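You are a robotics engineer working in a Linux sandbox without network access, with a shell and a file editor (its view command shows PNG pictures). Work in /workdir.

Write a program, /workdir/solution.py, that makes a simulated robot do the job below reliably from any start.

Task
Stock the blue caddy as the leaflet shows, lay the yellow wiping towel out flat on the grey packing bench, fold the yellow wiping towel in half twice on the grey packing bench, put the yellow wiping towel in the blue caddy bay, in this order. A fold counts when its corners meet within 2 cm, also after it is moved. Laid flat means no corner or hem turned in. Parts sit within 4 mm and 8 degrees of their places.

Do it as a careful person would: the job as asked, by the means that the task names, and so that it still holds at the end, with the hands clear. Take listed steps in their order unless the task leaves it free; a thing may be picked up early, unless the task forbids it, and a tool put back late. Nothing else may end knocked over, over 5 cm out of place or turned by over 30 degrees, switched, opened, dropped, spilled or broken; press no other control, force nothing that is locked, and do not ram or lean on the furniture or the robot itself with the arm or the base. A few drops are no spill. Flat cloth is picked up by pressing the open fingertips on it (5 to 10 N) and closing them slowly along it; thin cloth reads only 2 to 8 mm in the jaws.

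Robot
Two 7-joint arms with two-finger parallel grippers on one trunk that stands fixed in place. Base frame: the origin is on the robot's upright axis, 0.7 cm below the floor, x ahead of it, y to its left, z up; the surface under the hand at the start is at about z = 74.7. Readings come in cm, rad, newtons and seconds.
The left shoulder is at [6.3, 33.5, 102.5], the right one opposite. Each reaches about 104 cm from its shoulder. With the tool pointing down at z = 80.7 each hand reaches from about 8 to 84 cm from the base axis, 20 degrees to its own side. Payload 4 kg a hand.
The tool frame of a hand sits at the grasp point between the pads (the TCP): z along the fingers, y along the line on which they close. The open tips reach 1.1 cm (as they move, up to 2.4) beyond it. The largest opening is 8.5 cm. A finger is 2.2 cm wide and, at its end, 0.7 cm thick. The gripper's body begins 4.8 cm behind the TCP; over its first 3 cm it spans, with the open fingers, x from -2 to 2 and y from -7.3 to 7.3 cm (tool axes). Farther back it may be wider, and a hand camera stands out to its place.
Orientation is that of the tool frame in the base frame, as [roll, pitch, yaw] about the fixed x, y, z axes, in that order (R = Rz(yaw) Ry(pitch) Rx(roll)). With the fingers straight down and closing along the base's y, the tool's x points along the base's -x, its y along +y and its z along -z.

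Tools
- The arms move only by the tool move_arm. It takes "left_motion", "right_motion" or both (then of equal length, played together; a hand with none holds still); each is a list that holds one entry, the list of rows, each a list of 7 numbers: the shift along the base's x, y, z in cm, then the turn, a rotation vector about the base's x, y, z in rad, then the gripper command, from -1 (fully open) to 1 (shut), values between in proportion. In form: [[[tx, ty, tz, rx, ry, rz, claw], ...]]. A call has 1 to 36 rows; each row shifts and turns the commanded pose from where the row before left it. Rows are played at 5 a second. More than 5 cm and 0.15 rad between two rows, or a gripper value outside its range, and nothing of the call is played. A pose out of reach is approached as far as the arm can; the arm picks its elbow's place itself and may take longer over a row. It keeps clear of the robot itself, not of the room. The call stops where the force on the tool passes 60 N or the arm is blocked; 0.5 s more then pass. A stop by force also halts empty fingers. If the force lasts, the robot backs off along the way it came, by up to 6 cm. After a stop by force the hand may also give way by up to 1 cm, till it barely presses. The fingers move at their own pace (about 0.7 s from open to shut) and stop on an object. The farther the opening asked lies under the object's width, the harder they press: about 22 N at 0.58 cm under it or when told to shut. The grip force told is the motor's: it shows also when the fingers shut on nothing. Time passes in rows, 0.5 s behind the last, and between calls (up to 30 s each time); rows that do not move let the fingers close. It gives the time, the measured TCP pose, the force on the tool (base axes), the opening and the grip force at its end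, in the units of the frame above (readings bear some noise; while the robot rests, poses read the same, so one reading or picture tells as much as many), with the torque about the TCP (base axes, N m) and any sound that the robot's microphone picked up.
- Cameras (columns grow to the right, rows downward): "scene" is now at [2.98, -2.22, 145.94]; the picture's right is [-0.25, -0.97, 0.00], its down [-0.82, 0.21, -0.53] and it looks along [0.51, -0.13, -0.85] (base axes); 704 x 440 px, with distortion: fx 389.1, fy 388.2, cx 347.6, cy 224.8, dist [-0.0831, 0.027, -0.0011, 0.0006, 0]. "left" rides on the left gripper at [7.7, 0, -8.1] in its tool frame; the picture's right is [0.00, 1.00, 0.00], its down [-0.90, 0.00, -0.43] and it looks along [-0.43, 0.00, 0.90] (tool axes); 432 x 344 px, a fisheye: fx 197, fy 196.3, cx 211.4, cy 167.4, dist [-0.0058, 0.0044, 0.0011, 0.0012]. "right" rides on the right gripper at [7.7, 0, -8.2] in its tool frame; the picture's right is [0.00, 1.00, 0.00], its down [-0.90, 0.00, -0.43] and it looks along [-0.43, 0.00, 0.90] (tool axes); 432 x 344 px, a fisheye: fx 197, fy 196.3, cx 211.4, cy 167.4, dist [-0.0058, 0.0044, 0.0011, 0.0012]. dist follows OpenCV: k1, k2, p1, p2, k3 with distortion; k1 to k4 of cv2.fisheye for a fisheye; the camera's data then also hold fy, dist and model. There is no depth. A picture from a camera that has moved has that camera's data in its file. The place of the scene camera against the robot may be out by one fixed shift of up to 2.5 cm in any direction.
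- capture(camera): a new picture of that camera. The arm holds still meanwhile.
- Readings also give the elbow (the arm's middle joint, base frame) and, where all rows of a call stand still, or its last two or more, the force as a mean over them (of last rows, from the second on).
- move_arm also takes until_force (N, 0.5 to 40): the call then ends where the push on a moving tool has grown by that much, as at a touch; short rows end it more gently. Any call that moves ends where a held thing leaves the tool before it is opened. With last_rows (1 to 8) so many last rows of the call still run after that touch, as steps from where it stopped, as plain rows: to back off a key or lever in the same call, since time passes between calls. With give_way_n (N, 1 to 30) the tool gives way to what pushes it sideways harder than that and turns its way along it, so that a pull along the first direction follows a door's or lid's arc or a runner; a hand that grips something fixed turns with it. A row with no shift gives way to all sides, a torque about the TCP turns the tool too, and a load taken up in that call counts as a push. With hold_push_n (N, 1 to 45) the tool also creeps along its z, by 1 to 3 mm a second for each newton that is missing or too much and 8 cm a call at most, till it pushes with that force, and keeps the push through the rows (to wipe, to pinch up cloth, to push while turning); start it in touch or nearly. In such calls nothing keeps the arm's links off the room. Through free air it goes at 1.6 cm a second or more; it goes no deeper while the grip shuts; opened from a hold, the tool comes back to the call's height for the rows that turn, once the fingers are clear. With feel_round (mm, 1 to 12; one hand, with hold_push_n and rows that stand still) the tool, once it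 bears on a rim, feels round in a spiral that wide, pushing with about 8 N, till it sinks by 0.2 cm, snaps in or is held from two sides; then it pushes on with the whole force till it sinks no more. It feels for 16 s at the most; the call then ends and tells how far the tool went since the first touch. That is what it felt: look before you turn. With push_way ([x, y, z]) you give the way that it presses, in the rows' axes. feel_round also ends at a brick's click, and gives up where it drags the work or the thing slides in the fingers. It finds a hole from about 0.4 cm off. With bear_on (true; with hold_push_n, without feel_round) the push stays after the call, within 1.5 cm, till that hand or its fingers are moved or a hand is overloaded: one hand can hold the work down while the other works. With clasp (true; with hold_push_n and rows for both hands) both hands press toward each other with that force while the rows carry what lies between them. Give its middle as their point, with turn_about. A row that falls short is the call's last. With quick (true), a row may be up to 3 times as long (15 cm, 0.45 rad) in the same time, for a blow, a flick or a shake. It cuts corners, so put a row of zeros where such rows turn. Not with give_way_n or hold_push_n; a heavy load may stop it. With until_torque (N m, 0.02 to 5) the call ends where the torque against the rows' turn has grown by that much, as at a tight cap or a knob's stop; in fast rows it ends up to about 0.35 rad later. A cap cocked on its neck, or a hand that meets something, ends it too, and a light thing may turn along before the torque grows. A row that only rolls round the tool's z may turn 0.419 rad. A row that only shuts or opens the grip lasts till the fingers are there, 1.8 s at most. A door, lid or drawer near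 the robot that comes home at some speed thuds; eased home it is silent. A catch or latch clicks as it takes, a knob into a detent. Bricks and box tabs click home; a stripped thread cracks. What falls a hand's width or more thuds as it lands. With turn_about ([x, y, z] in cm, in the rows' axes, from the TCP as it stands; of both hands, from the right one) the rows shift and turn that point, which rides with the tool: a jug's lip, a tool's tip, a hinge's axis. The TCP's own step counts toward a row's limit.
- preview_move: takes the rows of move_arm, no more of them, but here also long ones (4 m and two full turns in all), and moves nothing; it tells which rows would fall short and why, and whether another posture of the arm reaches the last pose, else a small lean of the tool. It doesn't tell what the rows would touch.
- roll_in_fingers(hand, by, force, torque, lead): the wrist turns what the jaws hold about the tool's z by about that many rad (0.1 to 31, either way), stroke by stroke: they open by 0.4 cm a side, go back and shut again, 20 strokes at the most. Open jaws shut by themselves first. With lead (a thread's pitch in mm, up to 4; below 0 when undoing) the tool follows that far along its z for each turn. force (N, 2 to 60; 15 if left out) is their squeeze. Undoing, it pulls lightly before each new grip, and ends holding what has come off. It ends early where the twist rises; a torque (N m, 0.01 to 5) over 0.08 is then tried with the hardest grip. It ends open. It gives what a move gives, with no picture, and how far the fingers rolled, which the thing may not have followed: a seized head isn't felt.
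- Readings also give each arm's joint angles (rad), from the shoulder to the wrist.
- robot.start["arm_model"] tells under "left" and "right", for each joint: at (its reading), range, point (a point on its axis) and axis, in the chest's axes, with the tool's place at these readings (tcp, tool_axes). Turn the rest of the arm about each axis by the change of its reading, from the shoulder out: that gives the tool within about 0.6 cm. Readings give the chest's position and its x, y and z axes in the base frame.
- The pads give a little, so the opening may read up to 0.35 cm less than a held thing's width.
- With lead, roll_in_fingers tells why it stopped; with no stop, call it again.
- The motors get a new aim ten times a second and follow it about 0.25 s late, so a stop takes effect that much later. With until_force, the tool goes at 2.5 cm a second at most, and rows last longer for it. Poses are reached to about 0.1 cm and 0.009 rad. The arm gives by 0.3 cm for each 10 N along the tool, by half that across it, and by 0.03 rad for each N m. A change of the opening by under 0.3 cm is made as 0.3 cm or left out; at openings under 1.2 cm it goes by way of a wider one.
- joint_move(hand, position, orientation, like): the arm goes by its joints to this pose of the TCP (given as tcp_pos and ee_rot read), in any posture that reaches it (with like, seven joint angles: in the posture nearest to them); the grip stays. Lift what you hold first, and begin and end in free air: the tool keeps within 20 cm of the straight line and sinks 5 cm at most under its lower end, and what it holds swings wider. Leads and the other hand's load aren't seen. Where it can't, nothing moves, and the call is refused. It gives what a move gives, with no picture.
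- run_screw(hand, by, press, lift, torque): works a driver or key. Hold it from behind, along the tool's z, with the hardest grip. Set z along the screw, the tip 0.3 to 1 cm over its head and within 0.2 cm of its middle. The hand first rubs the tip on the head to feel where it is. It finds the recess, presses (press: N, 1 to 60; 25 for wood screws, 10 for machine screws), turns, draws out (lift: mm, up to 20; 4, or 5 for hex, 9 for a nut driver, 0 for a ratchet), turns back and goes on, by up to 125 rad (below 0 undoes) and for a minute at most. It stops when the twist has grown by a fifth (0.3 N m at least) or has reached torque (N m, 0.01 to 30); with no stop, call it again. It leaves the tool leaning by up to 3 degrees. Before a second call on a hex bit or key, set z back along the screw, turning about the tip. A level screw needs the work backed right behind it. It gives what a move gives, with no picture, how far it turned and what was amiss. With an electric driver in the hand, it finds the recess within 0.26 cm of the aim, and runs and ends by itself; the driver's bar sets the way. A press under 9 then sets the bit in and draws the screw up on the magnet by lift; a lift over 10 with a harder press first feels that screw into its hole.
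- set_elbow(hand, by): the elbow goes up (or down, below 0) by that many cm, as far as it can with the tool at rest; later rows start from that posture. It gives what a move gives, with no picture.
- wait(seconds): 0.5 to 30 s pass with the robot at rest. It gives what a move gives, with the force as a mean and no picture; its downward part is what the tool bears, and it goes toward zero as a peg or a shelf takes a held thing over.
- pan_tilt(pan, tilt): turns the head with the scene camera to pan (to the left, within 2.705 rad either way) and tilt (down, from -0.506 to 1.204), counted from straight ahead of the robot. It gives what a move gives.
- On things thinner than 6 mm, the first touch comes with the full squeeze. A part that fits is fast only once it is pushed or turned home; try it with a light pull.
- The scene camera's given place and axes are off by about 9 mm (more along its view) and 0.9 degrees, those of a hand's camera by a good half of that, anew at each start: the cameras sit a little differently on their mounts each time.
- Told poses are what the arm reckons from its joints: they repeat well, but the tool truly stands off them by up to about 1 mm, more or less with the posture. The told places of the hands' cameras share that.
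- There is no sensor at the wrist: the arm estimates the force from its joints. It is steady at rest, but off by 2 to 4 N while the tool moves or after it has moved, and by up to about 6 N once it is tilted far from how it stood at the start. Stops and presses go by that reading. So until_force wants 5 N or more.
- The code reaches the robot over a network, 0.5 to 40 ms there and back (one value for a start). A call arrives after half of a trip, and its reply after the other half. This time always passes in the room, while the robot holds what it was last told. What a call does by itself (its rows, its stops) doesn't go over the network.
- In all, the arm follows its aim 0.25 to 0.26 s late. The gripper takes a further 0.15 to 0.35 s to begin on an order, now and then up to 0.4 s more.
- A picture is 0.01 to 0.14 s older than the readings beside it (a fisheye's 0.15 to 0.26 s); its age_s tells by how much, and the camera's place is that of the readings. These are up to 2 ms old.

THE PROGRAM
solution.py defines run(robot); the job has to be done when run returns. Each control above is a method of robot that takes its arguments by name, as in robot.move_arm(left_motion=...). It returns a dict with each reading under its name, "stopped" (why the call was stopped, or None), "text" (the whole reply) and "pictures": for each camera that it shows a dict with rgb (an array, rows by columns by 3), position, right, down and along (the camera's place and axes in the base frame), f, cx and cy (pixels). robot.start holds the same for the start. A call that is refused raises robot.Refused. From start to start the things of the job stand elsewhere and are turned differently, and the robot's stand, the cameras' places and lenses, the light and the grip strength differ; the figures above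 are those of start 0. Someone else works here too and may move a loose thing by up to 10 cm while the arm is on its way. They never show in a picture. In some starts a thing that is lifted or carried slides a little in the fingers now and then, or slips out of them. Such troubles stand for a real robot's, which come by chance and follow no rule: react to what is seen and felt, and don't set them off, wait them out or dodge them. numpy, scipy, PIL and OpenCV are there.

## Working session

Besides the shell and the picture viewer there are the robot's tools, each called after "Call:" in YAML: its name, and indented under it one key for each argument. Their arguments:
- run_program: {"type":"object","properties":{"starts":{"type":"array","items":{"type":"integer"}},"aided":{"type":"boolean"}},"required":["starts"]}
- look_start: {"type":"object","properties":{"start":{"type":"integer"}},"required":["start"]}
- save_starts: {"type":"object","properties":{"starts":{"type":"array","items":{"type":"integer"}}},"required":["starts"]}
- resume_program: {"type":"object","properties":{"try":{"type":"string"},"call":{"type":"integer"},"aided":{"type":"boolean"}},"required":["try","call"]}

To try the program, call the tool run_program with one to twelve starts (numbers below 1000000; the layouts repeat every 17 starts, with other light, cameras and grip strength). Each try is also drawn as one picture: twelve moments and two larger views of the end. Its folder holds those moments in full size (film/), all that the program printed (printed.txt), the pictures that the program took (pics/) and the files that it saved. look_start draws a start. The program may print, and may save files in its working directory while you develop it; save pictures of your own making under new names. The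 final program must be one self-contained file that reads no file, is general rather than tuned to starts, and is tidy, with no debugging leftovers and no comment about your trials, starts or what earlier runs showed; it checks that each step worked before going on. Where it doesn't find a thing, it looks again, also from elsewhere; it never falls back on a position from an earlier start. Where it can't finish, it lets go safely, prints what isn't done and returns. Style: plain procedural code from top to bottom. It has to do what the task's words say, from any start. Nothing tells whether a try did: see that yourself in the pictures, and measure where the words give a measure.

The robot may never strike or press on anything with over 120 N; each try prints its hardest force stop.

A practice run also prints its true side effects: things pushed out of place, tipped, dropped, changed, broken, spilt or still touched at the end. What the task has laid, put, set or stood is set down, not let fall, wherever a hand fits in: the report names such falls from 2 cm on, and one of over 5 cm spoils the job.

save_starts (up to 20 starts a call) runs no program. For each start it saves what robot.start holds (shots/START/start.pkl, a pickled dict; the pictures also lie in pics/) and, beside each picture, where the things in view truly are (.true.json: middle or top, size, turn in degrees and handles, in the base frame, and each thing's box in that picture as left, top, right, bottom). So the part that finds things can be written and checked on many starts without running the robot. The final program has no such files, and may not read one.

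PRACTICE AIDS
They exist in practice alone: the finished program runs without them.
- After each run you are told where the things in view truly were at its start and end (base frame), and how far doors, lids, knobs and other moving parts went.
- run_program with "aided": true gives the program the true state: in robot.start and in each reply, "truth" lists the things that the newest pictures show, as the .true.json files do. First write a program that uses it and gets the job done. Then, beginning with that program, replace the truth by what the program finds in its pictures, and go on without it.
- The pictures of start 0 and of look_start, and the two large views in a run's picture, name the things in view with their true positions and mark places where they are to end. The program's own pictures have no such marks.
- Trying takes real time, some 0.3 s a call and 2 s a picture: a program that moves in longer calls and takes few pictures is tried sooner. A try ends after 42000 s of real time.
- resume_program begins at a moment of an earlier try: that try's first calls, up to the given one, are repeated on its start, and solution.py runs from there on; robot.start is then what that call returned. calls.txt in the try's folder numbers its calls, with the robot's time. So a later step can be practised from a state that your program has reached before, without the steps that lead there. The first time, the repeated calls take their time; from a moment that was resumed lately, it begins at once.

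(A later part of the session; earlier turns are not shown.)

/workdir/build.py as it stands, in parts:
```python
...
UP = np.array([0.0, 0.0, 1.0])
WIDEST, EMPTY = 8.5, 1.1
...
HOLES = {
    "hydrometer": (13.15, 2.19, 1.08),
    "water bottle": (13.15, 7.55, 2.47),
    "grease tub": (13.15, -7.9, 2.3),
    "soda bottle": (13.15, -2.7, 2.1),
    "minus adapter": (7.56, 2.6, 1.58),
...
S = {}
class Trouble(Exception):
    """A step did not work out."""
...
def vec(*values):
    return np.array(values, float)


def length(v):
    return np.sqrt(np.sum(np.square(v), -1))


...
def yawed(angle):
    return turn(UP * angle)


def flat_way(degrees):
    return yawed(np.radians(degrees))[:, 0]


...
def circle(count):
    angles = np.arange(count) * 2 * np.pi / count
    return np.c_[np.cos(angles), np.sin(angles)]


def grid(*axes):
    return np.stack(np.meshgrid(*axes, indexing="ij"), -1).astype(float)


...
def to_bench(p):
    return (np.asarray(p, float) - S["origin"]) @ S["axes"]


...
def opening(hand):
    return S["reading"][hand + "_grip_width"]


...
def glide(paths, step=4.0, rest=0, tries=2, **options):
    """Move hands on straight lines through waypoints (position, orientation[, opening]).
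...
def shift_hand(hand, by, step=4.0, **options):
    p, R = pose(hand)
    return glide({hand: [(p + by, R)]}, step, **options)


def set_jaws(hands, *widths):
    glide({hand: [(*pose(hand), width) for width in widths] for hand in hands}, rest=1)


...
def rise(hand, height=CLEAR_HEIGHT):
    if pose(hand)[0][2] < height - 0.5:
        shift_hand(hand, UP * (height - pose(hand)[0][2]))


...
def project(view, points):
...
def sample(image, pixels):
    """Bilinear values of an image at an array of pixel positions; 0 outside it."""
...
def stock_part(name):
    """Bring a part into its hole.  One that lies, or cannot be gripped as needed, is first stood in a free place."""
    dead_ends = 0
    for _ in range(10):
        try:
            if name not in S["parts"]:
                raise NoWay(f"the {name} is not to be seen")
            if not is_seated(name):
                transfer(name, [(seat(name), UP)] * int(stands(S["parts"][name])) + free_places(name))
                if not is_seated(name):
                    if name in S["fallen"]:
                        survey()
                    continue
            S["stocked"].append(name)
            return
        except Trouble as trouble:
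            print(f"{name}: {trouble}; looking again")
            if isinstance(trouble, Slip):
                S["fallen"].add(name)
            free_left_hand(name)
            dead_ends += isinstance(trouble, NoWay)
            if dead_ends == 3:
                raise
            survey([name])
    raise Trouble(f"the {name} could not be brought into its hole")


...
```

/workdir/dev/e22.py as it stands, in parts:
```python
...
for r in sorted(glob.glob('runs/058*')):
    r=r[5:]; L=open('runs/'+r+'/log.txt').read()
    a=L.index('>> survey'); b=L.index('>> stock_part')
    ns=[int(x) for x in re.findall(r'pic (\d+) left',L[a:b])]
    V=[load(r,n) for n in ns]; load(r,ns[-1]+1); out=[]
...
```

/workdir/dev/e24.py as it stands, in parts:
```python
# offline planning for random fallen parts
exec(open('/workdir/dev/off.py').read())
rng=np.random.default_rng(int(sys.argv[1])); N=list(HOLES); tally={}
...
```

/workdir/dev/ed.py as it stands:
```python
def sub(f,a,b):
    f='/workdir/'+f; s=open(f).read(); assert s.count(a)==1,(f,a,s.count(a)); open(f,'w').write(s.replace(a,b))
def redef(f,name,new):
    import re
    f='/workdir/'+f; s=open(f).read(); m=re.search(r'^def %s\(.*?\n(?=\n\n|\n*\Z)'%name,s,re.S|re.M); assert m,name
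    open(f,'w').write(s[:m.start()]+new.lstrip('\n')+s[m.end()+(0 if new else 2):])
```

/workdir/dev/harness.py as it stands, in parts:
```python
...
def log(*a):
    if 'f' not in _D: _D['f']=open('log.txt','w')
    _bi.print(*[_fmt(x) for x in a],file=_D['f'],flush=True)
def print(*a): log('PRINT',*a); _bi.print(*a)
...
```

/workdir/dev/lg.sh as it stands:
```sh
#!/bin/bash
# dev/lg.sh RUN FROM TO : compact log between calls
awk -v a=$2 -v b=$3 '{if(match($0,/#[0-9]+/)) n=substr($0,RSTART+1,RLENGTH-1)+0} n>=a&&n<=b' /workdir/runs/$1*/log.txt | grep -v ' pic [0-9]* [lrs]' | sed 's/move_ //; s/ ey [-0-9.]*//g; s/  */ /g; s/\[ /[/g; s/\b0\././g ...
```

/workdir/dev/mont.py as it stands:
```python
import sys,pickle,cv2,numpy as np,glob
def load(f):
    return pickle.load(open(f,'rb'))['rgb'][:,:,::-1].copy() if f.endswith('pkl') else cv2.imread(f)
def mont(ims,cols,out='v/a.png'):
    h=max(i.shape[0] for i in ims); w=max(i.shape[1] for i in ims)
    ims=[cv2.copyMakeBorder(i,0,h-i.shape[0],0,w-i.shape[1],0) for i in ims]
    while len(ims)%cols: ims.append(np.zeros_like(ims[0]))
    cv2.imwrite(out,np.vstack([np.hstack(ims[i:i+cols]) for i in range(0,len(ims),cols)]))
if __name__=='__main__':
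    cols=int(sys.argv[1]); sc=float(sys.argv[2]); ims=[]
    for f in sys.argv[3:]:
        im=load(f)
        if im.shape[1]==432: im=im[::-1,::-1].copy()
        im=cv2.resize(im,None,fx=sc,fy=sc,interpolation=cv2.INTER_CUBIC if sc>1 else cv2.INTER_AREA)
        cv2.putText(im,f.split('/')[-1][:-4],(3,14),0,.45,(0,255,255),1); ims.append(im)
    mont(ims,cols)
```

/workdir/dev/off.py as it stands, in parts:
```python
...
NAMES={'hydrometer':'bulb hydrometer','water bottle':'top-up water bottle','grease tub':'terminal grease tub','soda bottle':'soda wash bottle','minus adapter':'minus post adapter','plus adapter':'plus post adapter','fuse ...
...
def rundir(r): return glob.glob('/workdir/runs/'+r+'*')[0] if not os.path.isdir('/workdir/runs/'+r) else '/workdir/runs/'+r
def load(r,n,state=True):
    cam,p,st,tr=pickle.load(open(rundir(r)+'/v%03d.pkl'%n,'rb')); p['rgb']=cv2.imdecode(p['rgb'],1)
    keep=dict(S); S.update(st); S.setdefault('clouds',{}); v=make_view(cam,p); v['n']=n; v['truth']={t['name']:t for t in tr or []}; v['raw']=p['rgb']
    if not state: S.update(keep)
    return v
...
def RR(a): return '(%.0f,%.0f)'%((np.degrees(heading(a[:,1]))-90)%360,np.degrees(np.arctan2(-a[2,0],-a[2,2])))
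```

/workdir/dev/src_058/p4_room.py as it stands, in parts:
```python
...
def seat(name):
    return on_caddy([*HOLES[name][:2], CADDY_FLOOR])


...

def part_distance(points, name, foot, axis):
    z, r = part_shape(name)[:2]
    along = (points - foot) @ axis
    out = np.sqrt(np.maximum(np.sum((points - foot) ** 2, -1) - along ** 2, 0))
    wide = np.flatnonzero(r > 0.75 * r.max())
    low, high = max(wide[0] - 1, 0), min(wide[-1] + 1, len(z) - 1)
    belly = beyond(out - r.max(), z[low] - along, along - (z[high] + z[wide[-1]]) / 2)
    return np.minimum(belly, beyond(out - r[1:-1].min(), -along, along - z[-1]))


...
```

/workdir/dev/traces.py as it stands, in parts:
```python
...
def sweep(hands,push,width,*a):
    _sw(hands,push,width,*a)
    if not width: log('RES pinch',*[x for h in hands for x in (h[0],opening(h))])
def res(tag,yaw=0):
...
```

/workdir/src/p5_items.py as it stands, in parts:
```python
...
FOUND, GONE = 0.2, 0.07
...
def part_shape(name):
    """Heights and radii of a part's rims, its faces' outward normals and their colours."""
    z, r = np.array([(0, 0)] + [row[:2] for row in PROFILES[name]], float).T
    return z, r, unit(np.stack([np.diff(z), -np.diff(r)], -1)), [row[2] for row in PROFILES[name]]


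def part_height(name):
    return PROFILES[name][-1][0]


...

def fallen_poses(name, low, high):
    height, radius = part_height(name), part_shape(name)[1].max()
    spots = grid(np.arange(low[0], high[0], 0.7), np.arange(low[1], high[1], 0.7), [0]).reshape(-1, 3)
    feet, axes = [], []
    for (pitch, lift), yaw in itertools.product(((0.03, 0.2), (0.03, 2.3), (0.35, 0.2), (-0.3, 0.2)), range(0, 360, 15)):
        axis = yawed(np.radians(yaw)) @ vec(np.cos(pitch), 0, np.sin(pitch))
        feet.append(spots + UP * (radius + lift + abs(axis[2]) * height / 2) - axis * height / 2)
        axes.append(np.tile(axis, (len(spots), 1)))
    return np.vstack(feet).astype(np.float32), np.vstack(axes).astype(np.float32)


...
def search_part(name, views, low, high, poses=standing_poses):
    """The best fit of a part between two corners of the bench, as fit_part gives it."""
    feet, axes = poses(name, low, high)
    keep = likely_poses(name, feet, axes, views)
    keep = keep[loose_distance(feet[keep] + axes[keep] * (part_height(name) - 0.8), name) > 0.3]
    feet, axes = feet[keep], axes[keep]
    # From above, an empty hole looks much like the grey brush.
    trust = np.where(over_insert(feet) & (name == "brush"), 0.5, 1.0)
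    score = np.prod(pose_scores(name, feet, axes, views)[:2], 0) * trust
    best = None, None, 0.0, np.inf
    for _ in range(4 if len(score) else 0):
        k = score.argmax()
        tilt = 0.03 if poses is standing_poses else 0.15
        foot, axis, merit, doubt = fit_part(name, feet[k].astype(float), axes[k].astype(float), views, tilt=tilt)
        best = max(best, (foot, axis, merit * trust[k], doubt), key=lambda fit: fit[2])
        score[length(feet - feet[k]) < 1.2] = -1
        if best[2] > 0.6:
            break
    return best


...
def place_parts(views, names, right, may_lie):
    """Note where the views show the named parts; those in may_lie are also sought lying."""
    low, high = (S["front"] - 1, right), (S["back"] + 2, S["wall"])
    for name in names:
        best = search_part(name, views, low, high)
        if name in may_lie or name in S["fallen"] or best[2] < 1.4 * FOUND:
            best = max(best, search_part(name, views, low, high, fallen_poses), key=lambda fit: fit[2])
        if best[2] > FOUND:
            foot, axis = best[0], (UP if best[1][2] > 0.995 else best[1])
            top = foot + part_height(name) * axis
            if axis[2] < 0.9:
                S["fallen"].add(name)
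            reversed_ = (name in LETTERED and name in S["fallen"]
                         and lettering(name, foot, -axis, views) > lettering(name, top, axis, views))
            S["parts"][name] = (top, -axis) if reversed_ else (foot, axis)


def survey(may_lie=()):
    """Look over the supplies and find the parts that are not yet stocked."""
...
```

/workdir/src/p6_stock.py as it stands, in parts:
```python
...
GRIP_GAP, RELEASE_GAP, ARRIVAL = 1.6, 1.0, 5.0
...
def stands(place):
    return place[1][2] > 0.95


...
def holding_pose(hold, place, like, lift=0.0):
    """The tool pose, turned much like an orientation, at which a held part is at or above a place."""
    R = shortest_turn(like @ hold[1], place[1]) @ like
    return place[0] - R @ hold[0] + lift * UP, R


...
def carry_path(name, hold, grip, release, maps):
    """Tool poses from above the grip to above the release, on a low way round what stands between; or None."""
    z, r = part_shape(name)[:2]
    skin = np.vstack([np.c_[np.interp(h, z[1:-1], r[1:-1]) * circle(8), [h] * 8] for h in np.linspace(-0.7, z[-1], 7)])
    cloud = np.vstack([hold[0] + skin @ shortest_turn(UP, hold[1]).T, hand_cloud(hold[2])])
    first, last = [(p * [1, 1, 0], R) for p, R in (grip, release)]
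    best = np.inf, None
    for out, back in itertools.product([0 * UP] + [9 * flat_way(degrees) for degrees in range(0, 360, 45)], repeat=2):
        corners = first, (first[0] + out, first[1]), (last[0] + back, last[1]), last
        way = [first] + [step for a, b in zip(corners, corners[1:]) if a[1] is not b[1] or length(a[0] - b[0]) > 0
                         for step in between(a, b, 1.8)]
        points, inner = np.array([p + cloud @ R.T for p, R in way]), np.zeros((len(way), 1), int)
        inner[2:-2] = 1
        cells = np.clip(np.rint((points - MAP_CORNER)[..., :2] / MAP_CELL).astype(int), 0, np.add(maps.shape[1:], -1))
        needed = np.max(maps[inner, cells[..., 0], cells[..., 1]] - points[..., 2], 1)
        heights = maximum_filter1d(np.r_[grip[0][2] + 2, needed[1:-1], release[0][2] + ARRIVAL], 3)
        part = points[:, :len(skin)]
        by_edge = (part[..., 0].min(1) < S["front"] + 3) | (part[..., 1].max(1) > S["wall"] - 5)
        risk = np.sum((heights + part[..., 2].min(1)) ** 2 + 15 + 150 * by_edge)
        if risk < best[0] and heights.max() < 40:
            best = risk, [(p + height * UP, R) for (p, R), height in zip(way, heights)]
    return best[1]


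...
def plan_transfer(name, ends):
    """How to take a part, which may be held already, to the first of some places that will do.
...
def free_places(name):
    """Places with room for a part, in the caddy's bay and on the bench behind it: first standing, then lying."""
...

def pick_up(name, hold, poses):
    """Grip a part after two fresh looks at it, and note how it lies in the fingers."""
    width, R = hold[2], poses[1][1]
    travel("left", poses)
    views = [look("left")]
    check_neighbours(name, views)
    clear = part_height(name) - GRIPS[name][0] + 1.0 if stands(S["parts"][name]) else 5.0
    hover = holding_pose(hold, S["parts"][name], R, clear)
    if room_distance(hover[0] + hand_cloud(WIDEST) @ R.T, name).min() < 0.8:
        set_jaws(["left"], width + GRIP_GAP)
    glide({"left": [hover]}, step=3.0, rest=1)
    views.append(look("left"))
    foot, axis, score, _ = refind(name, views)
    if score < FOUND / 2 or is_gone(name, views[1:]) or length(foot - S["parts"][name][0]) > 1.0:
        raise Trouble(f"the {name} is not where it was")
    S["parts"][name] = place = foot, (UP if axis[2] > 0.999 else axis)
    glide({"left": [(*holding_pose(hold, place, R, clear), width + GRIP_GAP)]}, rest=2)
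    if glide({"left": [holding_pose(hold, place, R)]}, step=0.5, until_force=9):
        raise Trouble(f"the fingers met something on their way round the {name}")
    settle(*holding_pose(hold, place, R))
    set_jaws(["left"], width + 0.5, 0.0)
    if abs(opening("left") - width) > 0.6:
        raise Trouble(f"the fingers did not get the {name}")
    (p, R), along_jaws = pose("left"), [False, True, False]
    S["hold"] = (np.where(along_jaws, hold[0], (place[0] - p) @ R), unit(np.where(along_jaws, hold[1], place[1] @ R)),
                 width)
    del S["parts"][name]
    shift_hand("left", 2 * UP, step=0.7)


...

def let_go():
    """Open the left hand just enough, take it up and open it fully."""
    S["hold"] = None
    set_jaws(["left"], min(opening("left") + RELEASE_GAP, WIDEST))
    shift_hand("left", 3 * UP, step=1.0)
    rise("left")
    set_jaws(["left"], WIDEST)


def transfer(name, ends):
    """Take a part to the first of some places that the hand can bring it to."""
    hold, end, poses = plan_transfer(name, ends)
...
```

```bash
cd /workdir && python3 - <<'E'
exec(open('/workdir/dev/ed.py').read())
f='src/p6_stock.py'
sub(f,'''    best = np.inf, None
    for out, back in itertools.product([0 * UP] + [9 * flat_way(degrees) for degrees in range(0, 360, 45)], repeat=2):
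''','''    best, detours = (np.inf, None), [0 * UP] + [(8, 16)[k % 2] * flat_way(22.5 * k) for k in range(16)]
    for out, back in itertools.product(detours, repeat=2):
''')
sub(f,'''    glide({"left": [hover]}, step=3.0, rest=1)
''','''    descend(name, hover)
''')
sub(f,'''    if glide({"left": [holding_pose(hold, place, R)]}, step=0.5, until_force=9):
        raise Trouble(f"the fingers met something on their way round the {name}")
''','''    descend(name, holding_pose(hold, place, R))
''')
sub(f,'''def pick_up(name, hold, poses):''','''def descend(name, goal):
    if glide({"left": [goal]}, step=0.5, rest=1, until_force=10):
        raise Trouble(f"the hand met something on its way to the {name}")


def pick_up(name, hold, poses):''')
redef(f,'let_go','''def let_go():
    """Open the left hand just enough, take it up and open it fully."""
    S["hold"] = None
    with contextlib.suppress(Trouble):
        set_jaws(["left"], min(opening("left") + RELEASE_GAP, WIDEST))
    with contextlib.suppress(Trouble):
        shift_hand("left", 3 * UP, step=1.0)
    with contextlib.suppress(Trouble):
        rise("left")
    set_jaws(["left"], WIDEST)
''')
sub('src/p4_room.py','''def part_distance(points, name, foot, axis):
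''','''def part_distance(points, name, foot, axis):
    """Distance of points from a part; the space under an overhang counts as taken, since no hand can sink into it."""
''')
sub('src/p4_room.py','z[low] - along,','z[low] * (axis[2] < 0.95) - along,')
f='src/p5_items.py'
redef(f,'fallen_poses','''def fallen_poses(name, low, high, rests=((0.03, 0.2), (0.03, 2.3), (0.35, 0.2), (-0.3, 0.2))):
    """Poses in which a part lies; rests are its slopes, each with the height of what its lower end lies on."""
    height, radius = part_height(name), part_shape(name)[1].max()
    spots = grid(np.arange(low[0], high[0], 0.7), np.arange(low[1], high[1], 0.7), [0]).reshape(-1, 3)
    feet, axes = [], []
    for (slope, lift), yaw in itertools.product(rests, range(0, 360, 15)):
        axis = yawed(np.radians(yaw)) @ vec(np.cos(slope), 0, np.sin(slope))
        feet.append(spots + UP * (radius * np.cos(slope) + lift + abs(axis[2]) * height / 2) - axis * height / 2)
        axes.append(np.tile(axis, (len(spots), 1)))
    return np.vstack(feet).astype(np.float32), np.vstack(axes).astype(np.float32)


def leaning_poses(name, low, high):
    return fallen_poses(name, low, high, list(itertools.product(np.arange(-1.25, 1.3, 0.25), np.arange(0.2, 3.8, 0.7))))
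''')
sub(f,'''    """Note where the views show the named parts; those in may_lie are also sought lying."""
    low, high = (S["front"] - 1, right), (S["back"] + 2, S["wall"])
    for name in names:
        best = search_part(name, views, low, high)
        if name in may_lie or name in S["fallen"] or best[2] < 1.4 * FOUND:
            best = max(best, search_part(name, views, low, high, fallen_poses), key=lambda fit: fit[2])
        if best[2] > FOUND:
            foot, axis = best[0], (UP if best[1][2] > 0.995 else best[1])
''','''    """Note where the views show the named parts; those in may_lie are sought last, and also lying."""
    low, high = (S["front"] - 1, right), (S["back"] + 2, S["wall"])
    may_lie = S["fallen"].union(may_lie)
    for name in sorted(names, key=lambda name: name in may_lie):
        fits = [search_part(name, views, low, high)]
        if name in may_lie or fits[0][2] < 1.4 * FOUND:
            fits.append(search_part(name, views, low, high, fallen_poses))
            middles = [foot + part_height(name) / 2 * axis for foot, axis, score, _ in fits if 0 < score < 2 * FOUND]
            fits += [search_part(name, views, middle - 2.8, middle + 2.9, leaning_poses) for middle in middles]
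        foot, axis, score, _ = max(fits, key=lambda fit: fit[2])
        if score > FOUND:
            axis = UP if axis[2] > 0.995 else axis
''')
E
cat > dev/e25.py <<'E'
# python3 dev/e25.py RUN CALL NAME : redo the survey that began at a call
exec(open('/workdir/dev/off.py').read())
r,call,name=sys.argv[1:4]; name=[n for n in HOLES if n.startswith(name)][0]
L=open(rundir(r)+'/log.txt').read(); a=re.search(r'>> survey.* at call %s\n'%call,L).end(); b=L.index('= search_part',a)
ns=[int(x) for x in re.findall(r'pic (\d+) left',L[a:b])]; V=[load(r,n) for n in ns]; t=time.time()
names=[n for n in HOLES if n not in S['parts']]; _s=search_part
def search_part(n,*a):
    f=_s(n,*a)
    if n==name: print('  ',f)
    return f
place_parts(V,names,-18,[name]); T={k:x for v in V for k,x in v['truth'].items()}
for n in names:
    if n in S['parts']: f,ax=S['parts'][n]; print(n,(f+ax*part_height(n)/2-to_bench(T[NAMES[n]]['centre'])).round(1),'%.0f'%np.degrees(np.arccos(ax[2])),T[NAMES[n]]['tilt'],end='; ')
print('%.0fs'%(time.time()-t))
hold,end,poses=plan_transfer(name,[(seat(name),UP)]*int(stands(S['parts'][name]))+free_places(name)); print(hold,end,poses[1][0],RR(poses[1][1]))
E
python3 dev/e25.py 059_start103 291 minus; python3 dev/e25.py 059_start110 76 water; python3 dev/e25.py 059_start110 296 brush
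```

```text
   (array([-4.71, 17.75,  1.78]), array([0.  , 0.01, 1.  ]), np.float64(0.17708565683047023), 0.074719450613481)
   (array([ 8.98, 12.04,  3.44]), array([-1.  , -0.01,  0.02]), np.float64(0.16355086725408077), 0.049183910522253016)
   (array([-4.79, 17.92,  1.06]), array([ 0.1 , -0.07,  0.99]), np.float64(0.29485076733521814), 0.05084143248352282)
   (array([ 5.1 , 13.64,  1.56]), array([-0.  , -0.57,  0.82]), np.float64(0.49292591238527284), 0.03387132046872349)
minus adapter [-0.1  0.  -0.1] 35 35; plus adapter [-0.1  0.  -0.1] 0 0; fuse tube [-0.1 -0.1  0. ] 0 0; brush [-0.1 -0.   0. ] 0 0; 8s
(array([-3.64,  0.  ,  4.36]), array([ 0.77,  0.  , -0.64]), 1.7) (array([-3.99, -1.93,  0.5 ]), array([0., 0., 1.])) [ 5.09 11.28  6.73] (90,-15)
   (array([39.96,  1.79,  0.19]), array([-0.01, -0.02,  1.  ]), np.float64(0.09601538265857938), 0.0828312961990045)
   (array([13.95, 15.22,  4.94]), array([-0.23, -0.97,  0.01]), np.float64(0.27161952727143834), 0.03966664625814441)
   (array([36.55,  2.97, 16.61]), array([ 0.37, -0.41, -0.83]), np.float64(0.18004995978331054), 0.1019465018255107)
   (array([14.47, 14.95,  6.75]), array([-0.24, -0.96, -0.15]), np.float64(0.6518448775430807), 0.024174110714884723)
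water bottle [ 0.  -0.1  0. ] 99 98; grease tub [-0.  -0.1 -0.2] 0 0; soda bottle [-0.1 -0.1 -0.1] 0 0; minus adapter [-0.  -0.1 -0.1] 0 0; plus adapter [-0.1 -0.1  0.1] 0 0; fuse tube [-0.3  0.2 -0.2] 0 0; brush [-0.1 -0.2  0. ] 0 0; 16s
(array([-5.81,  0.  , -2.33]), array([0.87, 0.  , 0.5 ]), np.float64(4.824078048780487)) (array([-4.01,  7.73,  2.92]), array([ 0., -1.,  0.])) [12.98  8.87  6.68] (76,-21)
   (array([-18.7 ,  26.16,   0.05]), array([0.01, 0.  , 1.  ]), np.float64(0.4977574558498336), 0.0447041866926774)
   (array([43.9 , -9.52,  1.73]), array([-0.63, -0.69,  0.36]), np.float64(0.29615144193900556), 0.32255439589088475)
   (array([ 46.86, -10.32,   5.56]), array([-0.65, -0.66,  0.38]), np.float64(0.2937077495622536), 0.3378949424086201)
water bottle [-0. -0. -0.] 97 97; brush [-0.1 -0.   0. ] 0 0; 57s
(array([0.95, 0.  , 8.04]), array([-0.14,  0.  , -0.99]), 2.7) (array([ 7.48, -2.67,  0.5 ]), array([0., 0., 1.])) [-18.7   25.98   8.14] (90,8)
```

```bash
cd /workdir && python3 - <<'E'
exec(open('/workdir/dev/ed.py').read())
sub('src/p5_items.py','(foot, axis, merit * trust[k], doubt)','(foot, axis, merit * trust[k] / (1 + 16 * doubt ** 2), doubt)')
E
for r in runs/055* runs/056* runs/057* runs/058*; do l=$(grep "^RES" $r/log.txt | grep -v "pinch\|tip=\|^RES f1" | sed 's/RES //; s/\b0\././g; s/ z([^)]*)//; s/ GAP / G/' | tr '\n' '|' | cut -c1-520); [ -n "$l" ] && echo "${r:5}: $l"; done
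```

```text
055_start17: f2 x(-.2 1.5 .4) y(1.0 .1 -.4) G1.9|ir x(-.1 1.6 .5) y(.9 -.1 -.4) G1.9|st x(.1 1.4 -.5) y(.9 -.1 .1) G1.9|ir x(.1 1.4 -.5) y(.9 -.1 .2) G1.9|ir x(.1 1.5 -.4) y(.9 -.1 .3) G2.0|f2 x(1.0 1.8 .8) y(.1 .1 -.4) G1.8|st x(.0 .6 -1.5) y(.6 .8 .8) G2.1|ir x(.2 1.3 -.3) y(.6 .6 1.0) G1.6|ir x(.5 1.4 .2) y(.5 .6 .8) G1.6|
055_start18: trouble a pose was out of reach|
055_start19: f2 x(-.3 1.7 -3.5) y(.8 .6 .9) G5.2|ir x(-.3 1.7 -1.0) y(.8 .5 1.3) G2.8|st x(-.2 1.7 -.9) y(.8 .6 1.4) G2.7|trouble a move was stopped: stopped in row 10 (left hand): the held thing left the tool; the commanded pose is now the measured one|
055_start21: f2 x(.5 .8 -.5) y(.6 .5 -.1) G1.5|st x(.4 .7 -1.0) y(.6 .3 .1) G1.7|ir x(.5 .8 -.4) y(.6 .2 -.1) G1.3|ir x(.7 1.3 1.2) y(.5 .2 -.7) G1.3|
055_start24: f2 x(.1 1.7 1.2) y(.7 .4 -.2) G1.7|ir x(.1 1.7 1.4) y(.8 .4 -.1) G1.7|st x(-.0 1.4 -.4) y(.8 .3 .2) G1.8|ir x(.2 1.5 .6) y(.8 .4 .2) G1.5|ir x(.2 1.7 1.4) y(.7 .3 -.0) G1.7|trouble a pose was out of reach|
055_start25: f2 x(.4 1.4 .4) y(.7 .3 -.6) G1.5|st x(.3 1.2 -.8) y(.5 -.4 -.8) G2.0|ir x(.4 1.4 -.0) y(.5 -.3 -.4) G1.4|ir x(.5 1.4 1.1) y(.5 -.3 -.8) G1.4|
055_start26: f2 x(.1 2.2 1.5) y(.9 1.4 1.0) G2.6|st x(.1 1.9 .0) y(.9 1.5 1.4) G2.4|ir x(.0 1.8 .8) y(.9 1.5 1.4) G2.3|ir x(.1 1.9 1.4) y(.9 1.5 1.3) G2.4|
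055_start27: f2 x(.0 -.6 1.3) y(-1.5 -.4 .2) G2.1|st x(.1 -2.5 .7) y(-1.4 .7 -.2) G3.3|ir x(-.0 -1.5 .6) y(-1.4 .9 -.1) G2.7|ir x(-.1 -.4 .9) y(-1.3 .6 -.3) G2.0|
055_start29: f2 x(.9 1.9 .1) y(.3 .5 .6) G2.0|ir x(.9 2.0 .2) y(.3 .4 .8) G2.1|st x(.2 .9 -.8) y(.5 .6 1.0) G1.8|ir x(.3 1.4 .0) y(.4 .6 1.0) G1.5|ir x(.4 1.4 1.0) y(.4 .6 1.0) G1.5|f2 x(-.7 1.1 .1) y(1.1 1.7 -.1) G2.1|st x(.1 .4 -1.6) y(1.1 .8 .3) G2.0|
055_start33: f2 x(.5 1.9 .8) y(.8 -.0 -.6) G1.9|st x(-.1 1.5 -1.1) y(1.0 .8 .9) G2.6|ir x(.3 2.0 1.0) y(1.0 .6 .3) G2.1|ir x(.5 2.0 1.6) y(.9 .6 .2) G2.1|
055_start49: f2 x(.4 1.2 -.3) y(.7 1.0 .7) G1.5|st x(.3 .5 -1.3) y(.4 .2 .1) G1.8|ir x(.9 1.1 -.3) y(.5 .3 .3) G1.4|ir x(.8 1.1 1.0) y(.5 .3 -.2) G1.1|
055_start95: f2 x(-.0 1.4 .5) y(.6 .3 -1.6) G2.3|st x(-.2 1.5 -.2) y(.6 -.1 -1.1) G1.9|ir x(.2 1.9 .9) y(.5 -.2 -1.1) G1.9|ir x(.5 2.4 2.3) y(.4 -.3 -1.5) G2.8|f2 x(1.2 3.3 2.6) y(.3 -2.3 -3.6) G4.4|ir x(1.2 3.2 2.5) y(.2 -2.5 -3.5) G4.3|st x(.6 3.1 1.7) y(.4 -2.0 -2.6) G3.7|ir x(1.1 3.6 3.6) y(.5 -2.0 -2.9) G4.6|ir x(1.3 3.6 3.5) y(.5 -2.1 -2.8) G4.5|
056_start19: ('055_start19',175),dict(stroke=[(0,2.5,2),(-1,2.6,4,1),(-3.5,3,7,1),(-1,2.8,7,1),(1,2.55,7,1),(3,2.4,6,1),(5,2.35,6,1),(7,2.35,6,1)])|laid[3, 4] L1(17.1 -21.4) x(-.3 -6.7 -8.1) y(.6 .5 -.6) G8.1|a-1.0[6, 7] L1(17.1 -21.2) x(-.3 -6.9 -8.2) y(.6 .1 -1.0) G8.3|a-3.5[9, 10] L1(17.1 -21.2) x(-.2 -4.4 -6.0) y(.7 .4 -.5) G6.0|a-1.0[12, 13] L1(17.1 -21.2) x(-.2 -.8 -1.6) y(.7 .8 -.1) G1.6|a1.0[15, 16] L1(17.2 -21.1) x(-.3 -.1 -1.4) y(.6 .7 .1) G1.4|a3.0[18, 19] L1(17.2 -21.1) x(-.3 -.1 -1.4) y(.6 .7 .1) G1.4|a5.0[21, 22] 
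057_start19: ('055_start19',175),dict(stroke=[(0,2.5,2),(-1,2.7,4),(-3.5,3.2,7),(-3.5,3.2,7,1),(1,3.1,7,1),(4.5,3.0,7,1)],irons=[2.2,-11.5])|laid[3, 4] L1(16.9 -21.3) x(-.3 -6.4 -7.9) y(.6 .4 -.7) G8.0|a-3.5[6, 7] L1(17.7 -21.4) x(-.3 -4.9 -6.5) y(.6 .6 -.4) G6.5|a1.0[9, 10] L1(17.7 -21.4) x(-.3 .3 -1.4) y(.7 .8 .0) G1.9|a4.5[12, 13] L1(17.7 -21.4) x(-.3 .3 -1.4) y(.7 .8 .0) G1.9|f2 x(-.3 .3 -1.4) y(.7 .8 .0) G1.9|ir x(-.2 .4 -1.3) y(.8 .9 .2) G1.8|ir x(-.2 .5 -.8) y(.8 .9 .1) G1.5|
058_start104: b107 est1.5 x(.5 .5 -.9) y(.3 .7 .3) G1.5|b108 est12.1 x(.6 .8 -.5) y(-.0 .3 .8) G1.4|b109 est0.0 x(.6 .8 -.3) y(-.2 -.0 .8) G1.4|B116 est0.3 x(-.0 -.6 -.4) y(-.8 -1.1 .7) G1.8|
058_start106: b110 est1.6 x(.0 .3 -1.1) y(.6 .5 .5) G1.4|b111 est12.6 x(.4 .6 -.5) y(.6 .3 1.0) G1.4|b112 est0.0 x(.5 .7 -.3) y(.5 .1 1.1) G1.5|B119 est1.7 x(-.1 .2 -1.5) y(.5 .4 .6) G1.7|B120 est1.5 x(.9 1.8 1.8) y(.2 -.4 -.6) G1.9|B121 est7.5 x(1.4 1.9 1.8) y(-.3 -.7 -.9) G2.1|
058_start107: notfolded 1|
058_start112: b107 est1.6 x(-.3 -.1 -1.5) y(.8 .9 .8) G1.7|b108 est12.6 x(.1 .3 -.6) y(.8 .7 1.1) G1.3|b109 est7.2 x(.3 .7 -.1) y(.7 .5 1.4) G1.4|b139 est1.8 x(.1 -.4 -1.4) y(.6 .7 .5) G1.6|b140 est0.0 x(.5 .2 -.7) y(.5 .8 1.3) G1.5|B147 est3.9 x(-.0 .1 -3.8) y(.7 .7 1.5) G4.1|B148 est1.0 x(.0 .1 -.7) y(.8 .7 .9) G1.2|
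```

```bash
cd /workdir && grep -n ">> \(do_towel\|trail\|spread\|turn\|fold\|stow\|unfold\)\|PRINT\|^RES pinch\|^TW see" runs/058_start114/log.txt | sed 's/^[0-9]*://; s/TW see \([0-9]*\).* open/see\1/; s/ top.*//; s/RES pinch//; s/ at call /@/; s/; looking again//; s/PRINT towel//' | tr '\n' '|'; echo; W=175 dev/lg.sh 058_start114 0 999 | tail -14
```

```text
>> do_towel@265|see88 0.30|>> spread@270|>> trail@270| r 0.40|see91 0.44|: the towel is no longer where it was|see94 0.32|>> spread@299| l 0.65 r 0.72|: a hand fell short|PRINT Stopped, as a hand fell short. Not done: folding and stowing the towel.|
PRINT towel: a hand fell short; looking again
#313 t519 l [-9.33 -19.23 9.95] R(-1,0,-2) F [2 -17 -2] w .65 q3 -.59 r [-8.97 -38.61 9.84] R(-180,-1,-2) F [2 19 0] w .80 q3 .03 
#314 t520 l [-11.12 -19.26 6.52] R(-1,0,-2) F [1 -18 0] w .65 q3 -.55 r [-10.74 -38.65 6.36] R(-179,-0,-2) F [0 19 0] w .80 q3 .02 
#315 t523 l [-11.19 -19.82 6.73] R(-2,0,-3) F [-1 0 -1] w 2.05 q3 -.56 r [-10.62 -38.13 6.58] R(-180,-1,-3) F [2 1 0] w 2.00 q3 .01 
!! NOTE 315 left hand out of reach, approached as far as the arm can: row 1 (row 1: the arm can't take that pose from this posture; short by .0 cm and .052 rad)
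#316 set_e t524 l [-11.18 -19.83 6.74] R(-2,0,-3) F [-1 1 1] w 2.05 q3 -.28 
!! NOTE 316 left hand out of reach, approached as far as the arm can: row 1
#317 t527 l [-10.88 -17.35 9.47] R(-1,0,-2) F [-1 2 -1] w 4.05 q3 -.30 r [-11.1 -40.62 9.45] R(-180,1,1) F [2 1 -2] w 4.00 q3 .05 
!! TROUBLE in do_towel a hand fell short
PRINT Stopped, as a hand fell short. Not done: folding and stowing the towel.
#318 t529 l [-10.99 -17.26 21.05] R(-1,0,-2) F [0 2 -2] w 4.05 q3 -.36 
#319 t534 l [-5.84 10. 29.97] R(-210,-0,0) F [0 1 0] w 4.05 q3 .23 
#320 t536 r [-11.06 -40.66 21.01] R(-180,1,1) F [1 -1 -1] w 4.00 q3 .05 
#321 t539 r [-18.54 -70.9 33.89] R(-202,-0,0) F [2 1 -1] w 3.95 q3 .26 
```

```bash
cd /workdir && cat > dev/tl.sh <<'E'
#!/bin/bash
# dev/tl.sh RUN... : towel story in one line per start
for a in "$@"; do for r in /workdir/runs/$a*; do echo -n "${r##*/}: "; grep ">> \(trail\|spread\|turn\|fold\|stow\|unfold\)\|PRINT\|^RES pinch\|^TW see\|^RES [bB]\|CRASH" $r/log.txt | sed 's/TW see \([0-9]*\).* open /p\1=/; s/ top.*//; s/RES pinch //; s/ at call /@/; s/; looking again//; s/PRINT \(towel\)\?//; s/>> //; s/\b0\././g; s/RES //; s/ z([^)]*)//; s/the towel //' | tr '\n' '|' | cut -c1-${W:-900}; echo; done; done
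E
chmod +x dev/tl.sh; dev/tl.sh 058_start104 058_start106 058_start107 058_start112
```

```text
058_start104: p88=.30|spread@257|trail@257|r .45|p91=.45|l .85|p94=.45|l .45|p97=.71|spread@315|l .45 r .40|p100=.98|fold_first@343|l .45 r .40|p103=.51|fold_second@364|l .93 r .88|p106=.27|b107 est1.5 x(.5 .5 -.9) y(.3 .7 .3) GAP 1.5|b108 est12.1 x(.6 .8 -.5) y(-.0 .3 .8) GAP 1.4|b109 est0.0 x(.6 .8 -.3) y(-.2 -.0 .8) GAP 1.4|stow@441|: is no longer where it was|p112=.27|stow@451|l .80|p115=.26|B116 est0.3 x(-.0 -.6 -.4) y(-.8 -1.1 .7) GAP 1.8|The caddy is stocked, and lies folded in its bay.|

058_start106: p88=.30|spread@255|trail@255|r .80|p91=.40|l 1.24|p94=.46|l .44|p97=.70|spread@315|l .44 r .44|p100=.96|spread@343|l .44 r .44|p103=.99|fold_first@371|l .44 r .44|p106=.52|fold_second@392|l 1.08 r 1.36|p109=.27|b110 est1.6 x(.0 .3 -1.1) y(.6 .5 .5) GAP 1.4|b111 est12.6 x(.4 .6 -.5) y(.6 .3 1.0) GAP 1.4|b112 est0.0 x(.5 .7 -.3) y(.5 .1 1.1) GAP 1.5|stow@469|: is no longer where it was|p115=.27|stow@479|l .84|p118=.25|B119 est1.7 x(-.1 .2 -1.5) y(.5 .4 .6) GAP 1.7|B120 est1.5 x(.9 1.8 1.8) y(.2 -.4 -.6) GAP 1.9|B121 est7.5 x(1.4 1.9 1.8) y(-.3 -.7 -.9) GAP 2.1|: its corners do not meet in the bay; beginning anew|unfold@555|turn_over@555|l .92|p124=.21|spread@582|trail@582|r 1.12|p127=.34|l 1.32|p130=.32|: cannot be reached there|p132=.33|spread@632|l 1.04 r .36|p135=.38|trail@664|r 1.00|p138=.45|l 1.00|p141=.35|: cannot be reached there|p143=.36|spread@708|l .80 r .48|p146=.50|trail@738|r 

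058_start107: p84=.30|spread@244|trail@244|r .41|p87=.33|l .68|p90=.27|: cannot be reached there|p92=.27|spread@286|trail@286|r .73|p95=.48|l .68|p98=.35|: cannot be reached there|p100=.36|spread@330|l 1.24 r .73|p103=.33|trail@368|r .43|p106=.35|l .57|p109=.52|l .73|p112=.58|spread@430|l .65 r .41|p115=.50|trail@458|r .59|p118=.44|l .24|: the fingers lost their hold|p121=.40|spread@496|trail@496|r .41|p124=.39|l .59|p127=.50|l .65|p130=.70|spread@555|l .41 r .41|p133=.96|spread@583|l .41 r .41|p136=.98|fold_first@611|l .68 r .41|p139=.51|: its first fold is not even; beginning anew|unfold@632|turn_over@632|l .81|p142=.41|spread@653|trail@653|r .51|p145=.34|l .27|: the fingers lost their hold|p148=.22|spread@691|trail@691|r 1.00|: the right hand did not get the towel|p151=.22|spread@716|trail@716|r .73|p154=.35|l .41|p157=.60|: cannot be reached there|p159=.62|spread@760|trail@760|r .35|p162=.50|l .43

058_start112: p88=.30|spread@264|trail@264|r .41|p91=.50|l .65|p94=.52|l .43|p97=.67|spread@323|l .77 r .48|p100=.96|fold_first@353|l .48 r .60|p103=.50|fold_second@374|l 1.01 r 1.25|p106=.26|b107 est1.6 x(-.3 -.1 -1.5) y(.8 .9 .8) GAP 1.7|b108 est12.6 x(.1 .3 -.6) y(.8 .7 1.1) GAP 1.3|b109 est7.2 x(.3 .7 -.1) y(.7 .5 1.4) GAP 1.4|: its second fold is not even; beginning anew|unfold@451|turn_over@451|l .84|p112=.24|spread@472|trail@472|r .67|p115=.27|l .79|p118=.29|: cannot be reached there|p120=.30|spread@515|trail@515|r .67|p123=.39|l .65|p126=.54|l .48|p129=.58|spread@573|l .48 r .48|p132=.98|fold_first@601|l .43 r .43|p135=.52|fold_second@622|l 1.13 r 1.25|p138=.26|b139 est1.8 x(.1 -.4 -1.4) y(.6 .7 .5) GAP 1.6|b140 est0.0 x(.5 .2 -.7) y(.5 .8 1.3) GAP 1.5|stow@673|l .00|: the left hand did not get the towel|p143=.27|stow@692|l .67|p146=.27|B147 est3.9 x(-.0 .1 -3.8) y(.7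 .7 1.5) GAP 4.1|B148 est1
```

```bash
cd /workdir && cat > dev/e26.py <<'E'
# t-shirt's moves per run
exec(open('/workdir/dev/off.py').read())
for a in sys.argv[1:]:
  for r in sorted(glob.glob('runs/'+a+'*')):
    last=first=None; out=[]
    for f in sorted(glob.glob(r+'/v*.pkl')):
        cam,p,st,tr=pickle.load(open(f,'rb')); t={t['name']:t for t in tr or []}.get('blue work t-shirt')
        if t:
            c=np.array(t['centre'])
            if first is None: first=last=c
            if length(c-last)>.7: last=c; out.append('%s:%s'%(f[-7:-4],((c-first)@st['axes'])[:2].round(1)))
    if out: print(r[5:],*out)
E
python3 dev/e26.py 047 054 055 058; cat dev/tp.py | head -12
```

```text
047_start23 034:[-0.9  0.3] 042:[-2.1  0.5]
047_start28 043:[-0.8  0.4]
047_start32 031:[-0.9  0.3] 049:[-2.   0.4]
054_start20 031:[-1.   0.4]
054_start95 031:[3.3 7.7] 034:[7.3 9. ]
054_start98 031:[-0.7  0.2] 037:[0.7 2.6]
055_start21 054:[-0.7  0.2]
055_start49 066:[-0.7  0.2]
058_start106 145:[-4.4  9.4] 151:[-9.5  8.9] 157:[-8.6  9.1]
058_start112 125:[-0.6  0.4]
# python3 dev/tp.py RUN:n,n ... : rectified top views round the towel, true corners numbered by height
exec(open('/workdir/dev/off.py').read())
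W=int(os.environ.get('W',380)); ims=[]
for a in sys.argv[1:]:
    r,ns=a.split(':')
    for n in ns.split(','):
        v=load(r,int(n)); raw=np.clip(v['rgb'][:,:,::-1]*150,0,255).astype('u1'); t=v['truth'].get('yellow wiping towel')
        c=to_bench(t['centre']); h=float(os.environ.get('H',22 if t['lies_open']>.29 else 13)); k=W/2/h
        g=grid(c[0]+h-np.arange(W)/k,c[1]+h-np.arange(W)/k,[1.0])[:,:,0]; im=np.ascontiguousarray(sample(raw,project(v,g))); cam=camera_pose(v)[0]
        for i,q in enumerate(sorted(to_bench(t['own_corners']).tolist(),key=lambda q:q[2])):
            q=cam+(q-cam)*(1-cam[2])/(q[2]-cam[2]); u=(int((c[1]+h-q[1])*k),int((c[0]+h-q[0])*k)); cv2.circle(im,u,2,[(255,0,0),(0,160,0),(0,0,255),(255,0,255)][i],-1)
        cv2.putText(im,r[:3]+'/'+r.split('start')[-1]+':'+n,(3,14),0,.45,(0,0,255),1); ims.append(im)
```

```bash
cd /workdir && cat > dev/wv.py <<'E'
# python3 dev/wv.py RUN:n,n ... : wide rectified views of the bench, with the places pinched next
exec(open('/workdir/dev/off.py').read())
W=int(os.environ.get('W',400)); ims=[]
for a in sys.argv[1:]:
    r,ns=a.split(':'); L=open(rundir(r)+'/log.txt').read()
    for n in ns.split(','):
        v=load(r,int(n)); raw=np.clip(v['rgb'][:,:,::-1]*150,0,255).astype('u1'); h=38; k=W/2/h; c=(8,-38)
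        g=grid(c[0]+h-np.arange(W)/k,c[1]+h-np.arange(W)/k,[.5])[:,:,0]; im=np.ascontiguousarray(sample(raw,project(v,g)))
        rest=L[L.index('pic %s '%n):]; rest=rest[:rest.find('RES pinch')].split('\n')[-2]
        for hd,q in re.findall(r' ([lr]) \[(.*?)\]',rest):
            q=[float(x) for x in q.split()]; cv2.circle(im,(int((c[1]+h-q[1])*k),int((c[0]+h-q[0])*k)),5,(0,0,255) if hd=='r' else (0,255,0),2)
        cv2.putText(im,r[:3]+'/'+r.split('start')[-1]+':'+n,(3,14),0,.45,(0,0,255),1); ims.append(im)
mont(ims,min(len(ims),int(os.environ.get('C',4))))
E
rm -f v/a.png; python3 dev/wv.py 058_start106:141,143,146,149 054_start95:26,29,32,35; dev/tl.sh 054_start95
```

```text
054_start95: p14=.30|spread@32|trail@32|r .72|p17=.36|l .41|p20=.51|l .41|p23=.57|spread@91|l .64 r .43|p26=.97|spread@119|l .43 r .41|p29=.98|fold_first@147|l .49 r .64|p32=.48|fold_second@169|l .75 r .96|p35=.24|stow@200|l .93|!! CRASH "solution.py", line 1964, in f try: r=g(*a,**k) ~^^^^^^^^ File "solution.py", line 1892, in stow release(["left"], 3.4) ~~~~~~~^^^^^^^^^^^^^^^ File "solution.py", line 1633, in release glide(paths, step=1.0) ~~~~~^^^^^^^^^^^^^^^^^ File "solution.py", line 369, in glide stopped = command("move_arm", **{h + "_motion": [rows[h][first:first + 36]] for h in paths}, **options) File "solution.py", line 346, in command S["reading"] = getattr(robot, name)(**arguments) ~~~~~~~~~~~~~~~~~~~~^^^^^^^^^^^^^ File "solution.py", line 1938, in f if _D['n']>_D.get('limit',700) or _time.time()-_D.setdefault('t0',_time.time())>_D.get('real',3600): raise RuntimeError('dev limit') ^^^^^^^^
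```

View /workdir/v/a.png

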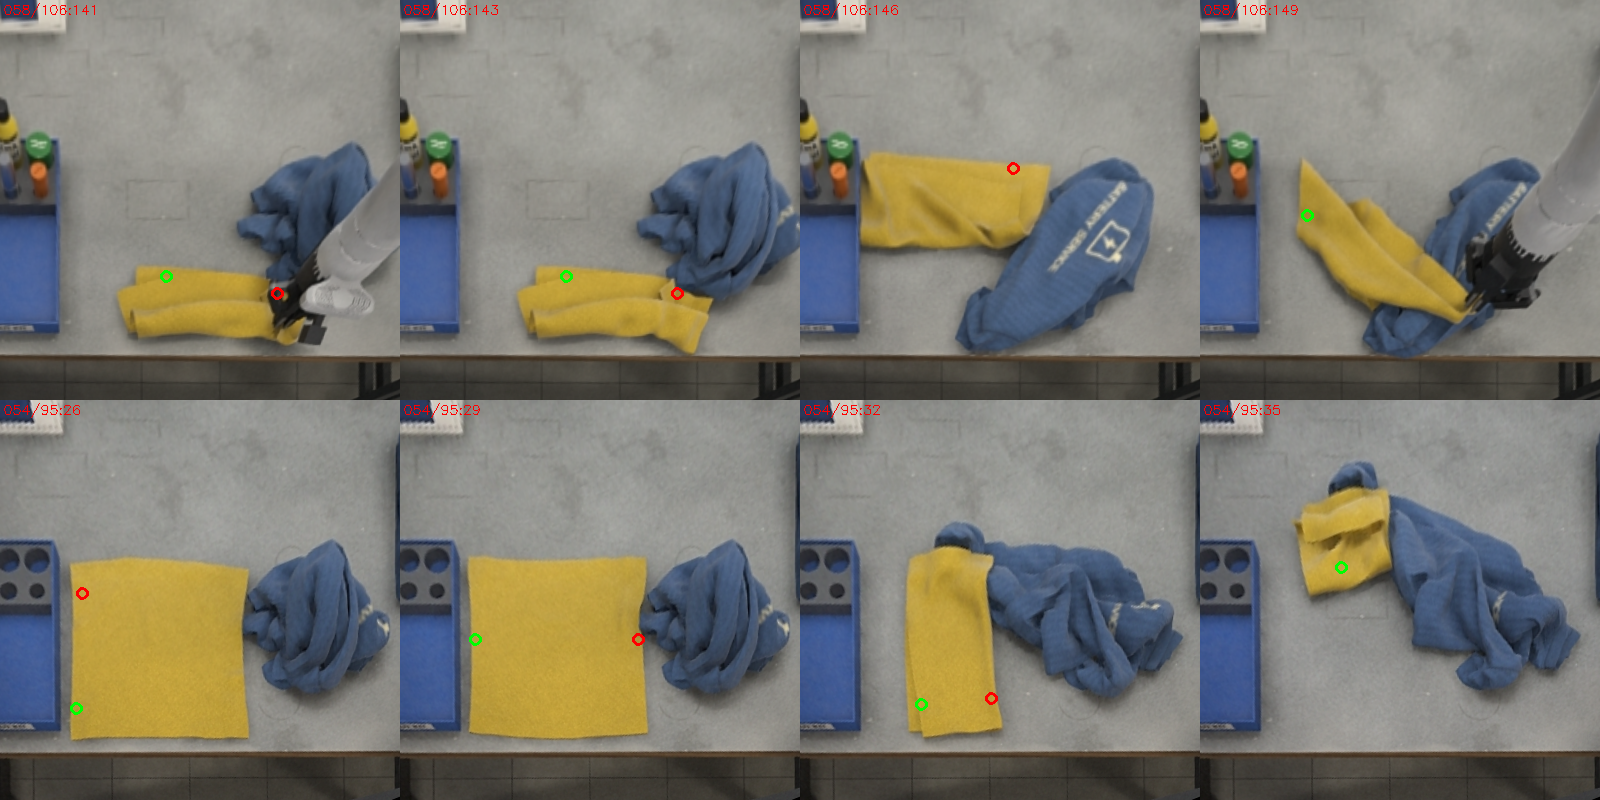

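```bash
cd /workdir && rm -f v/a.png; W=330 C=5 python3 dev/wv.py 058_start107:84,87,90,92,95,98,103,106,109,112 058_start114:88,91,92,93,94
```

```text
(no output)
```

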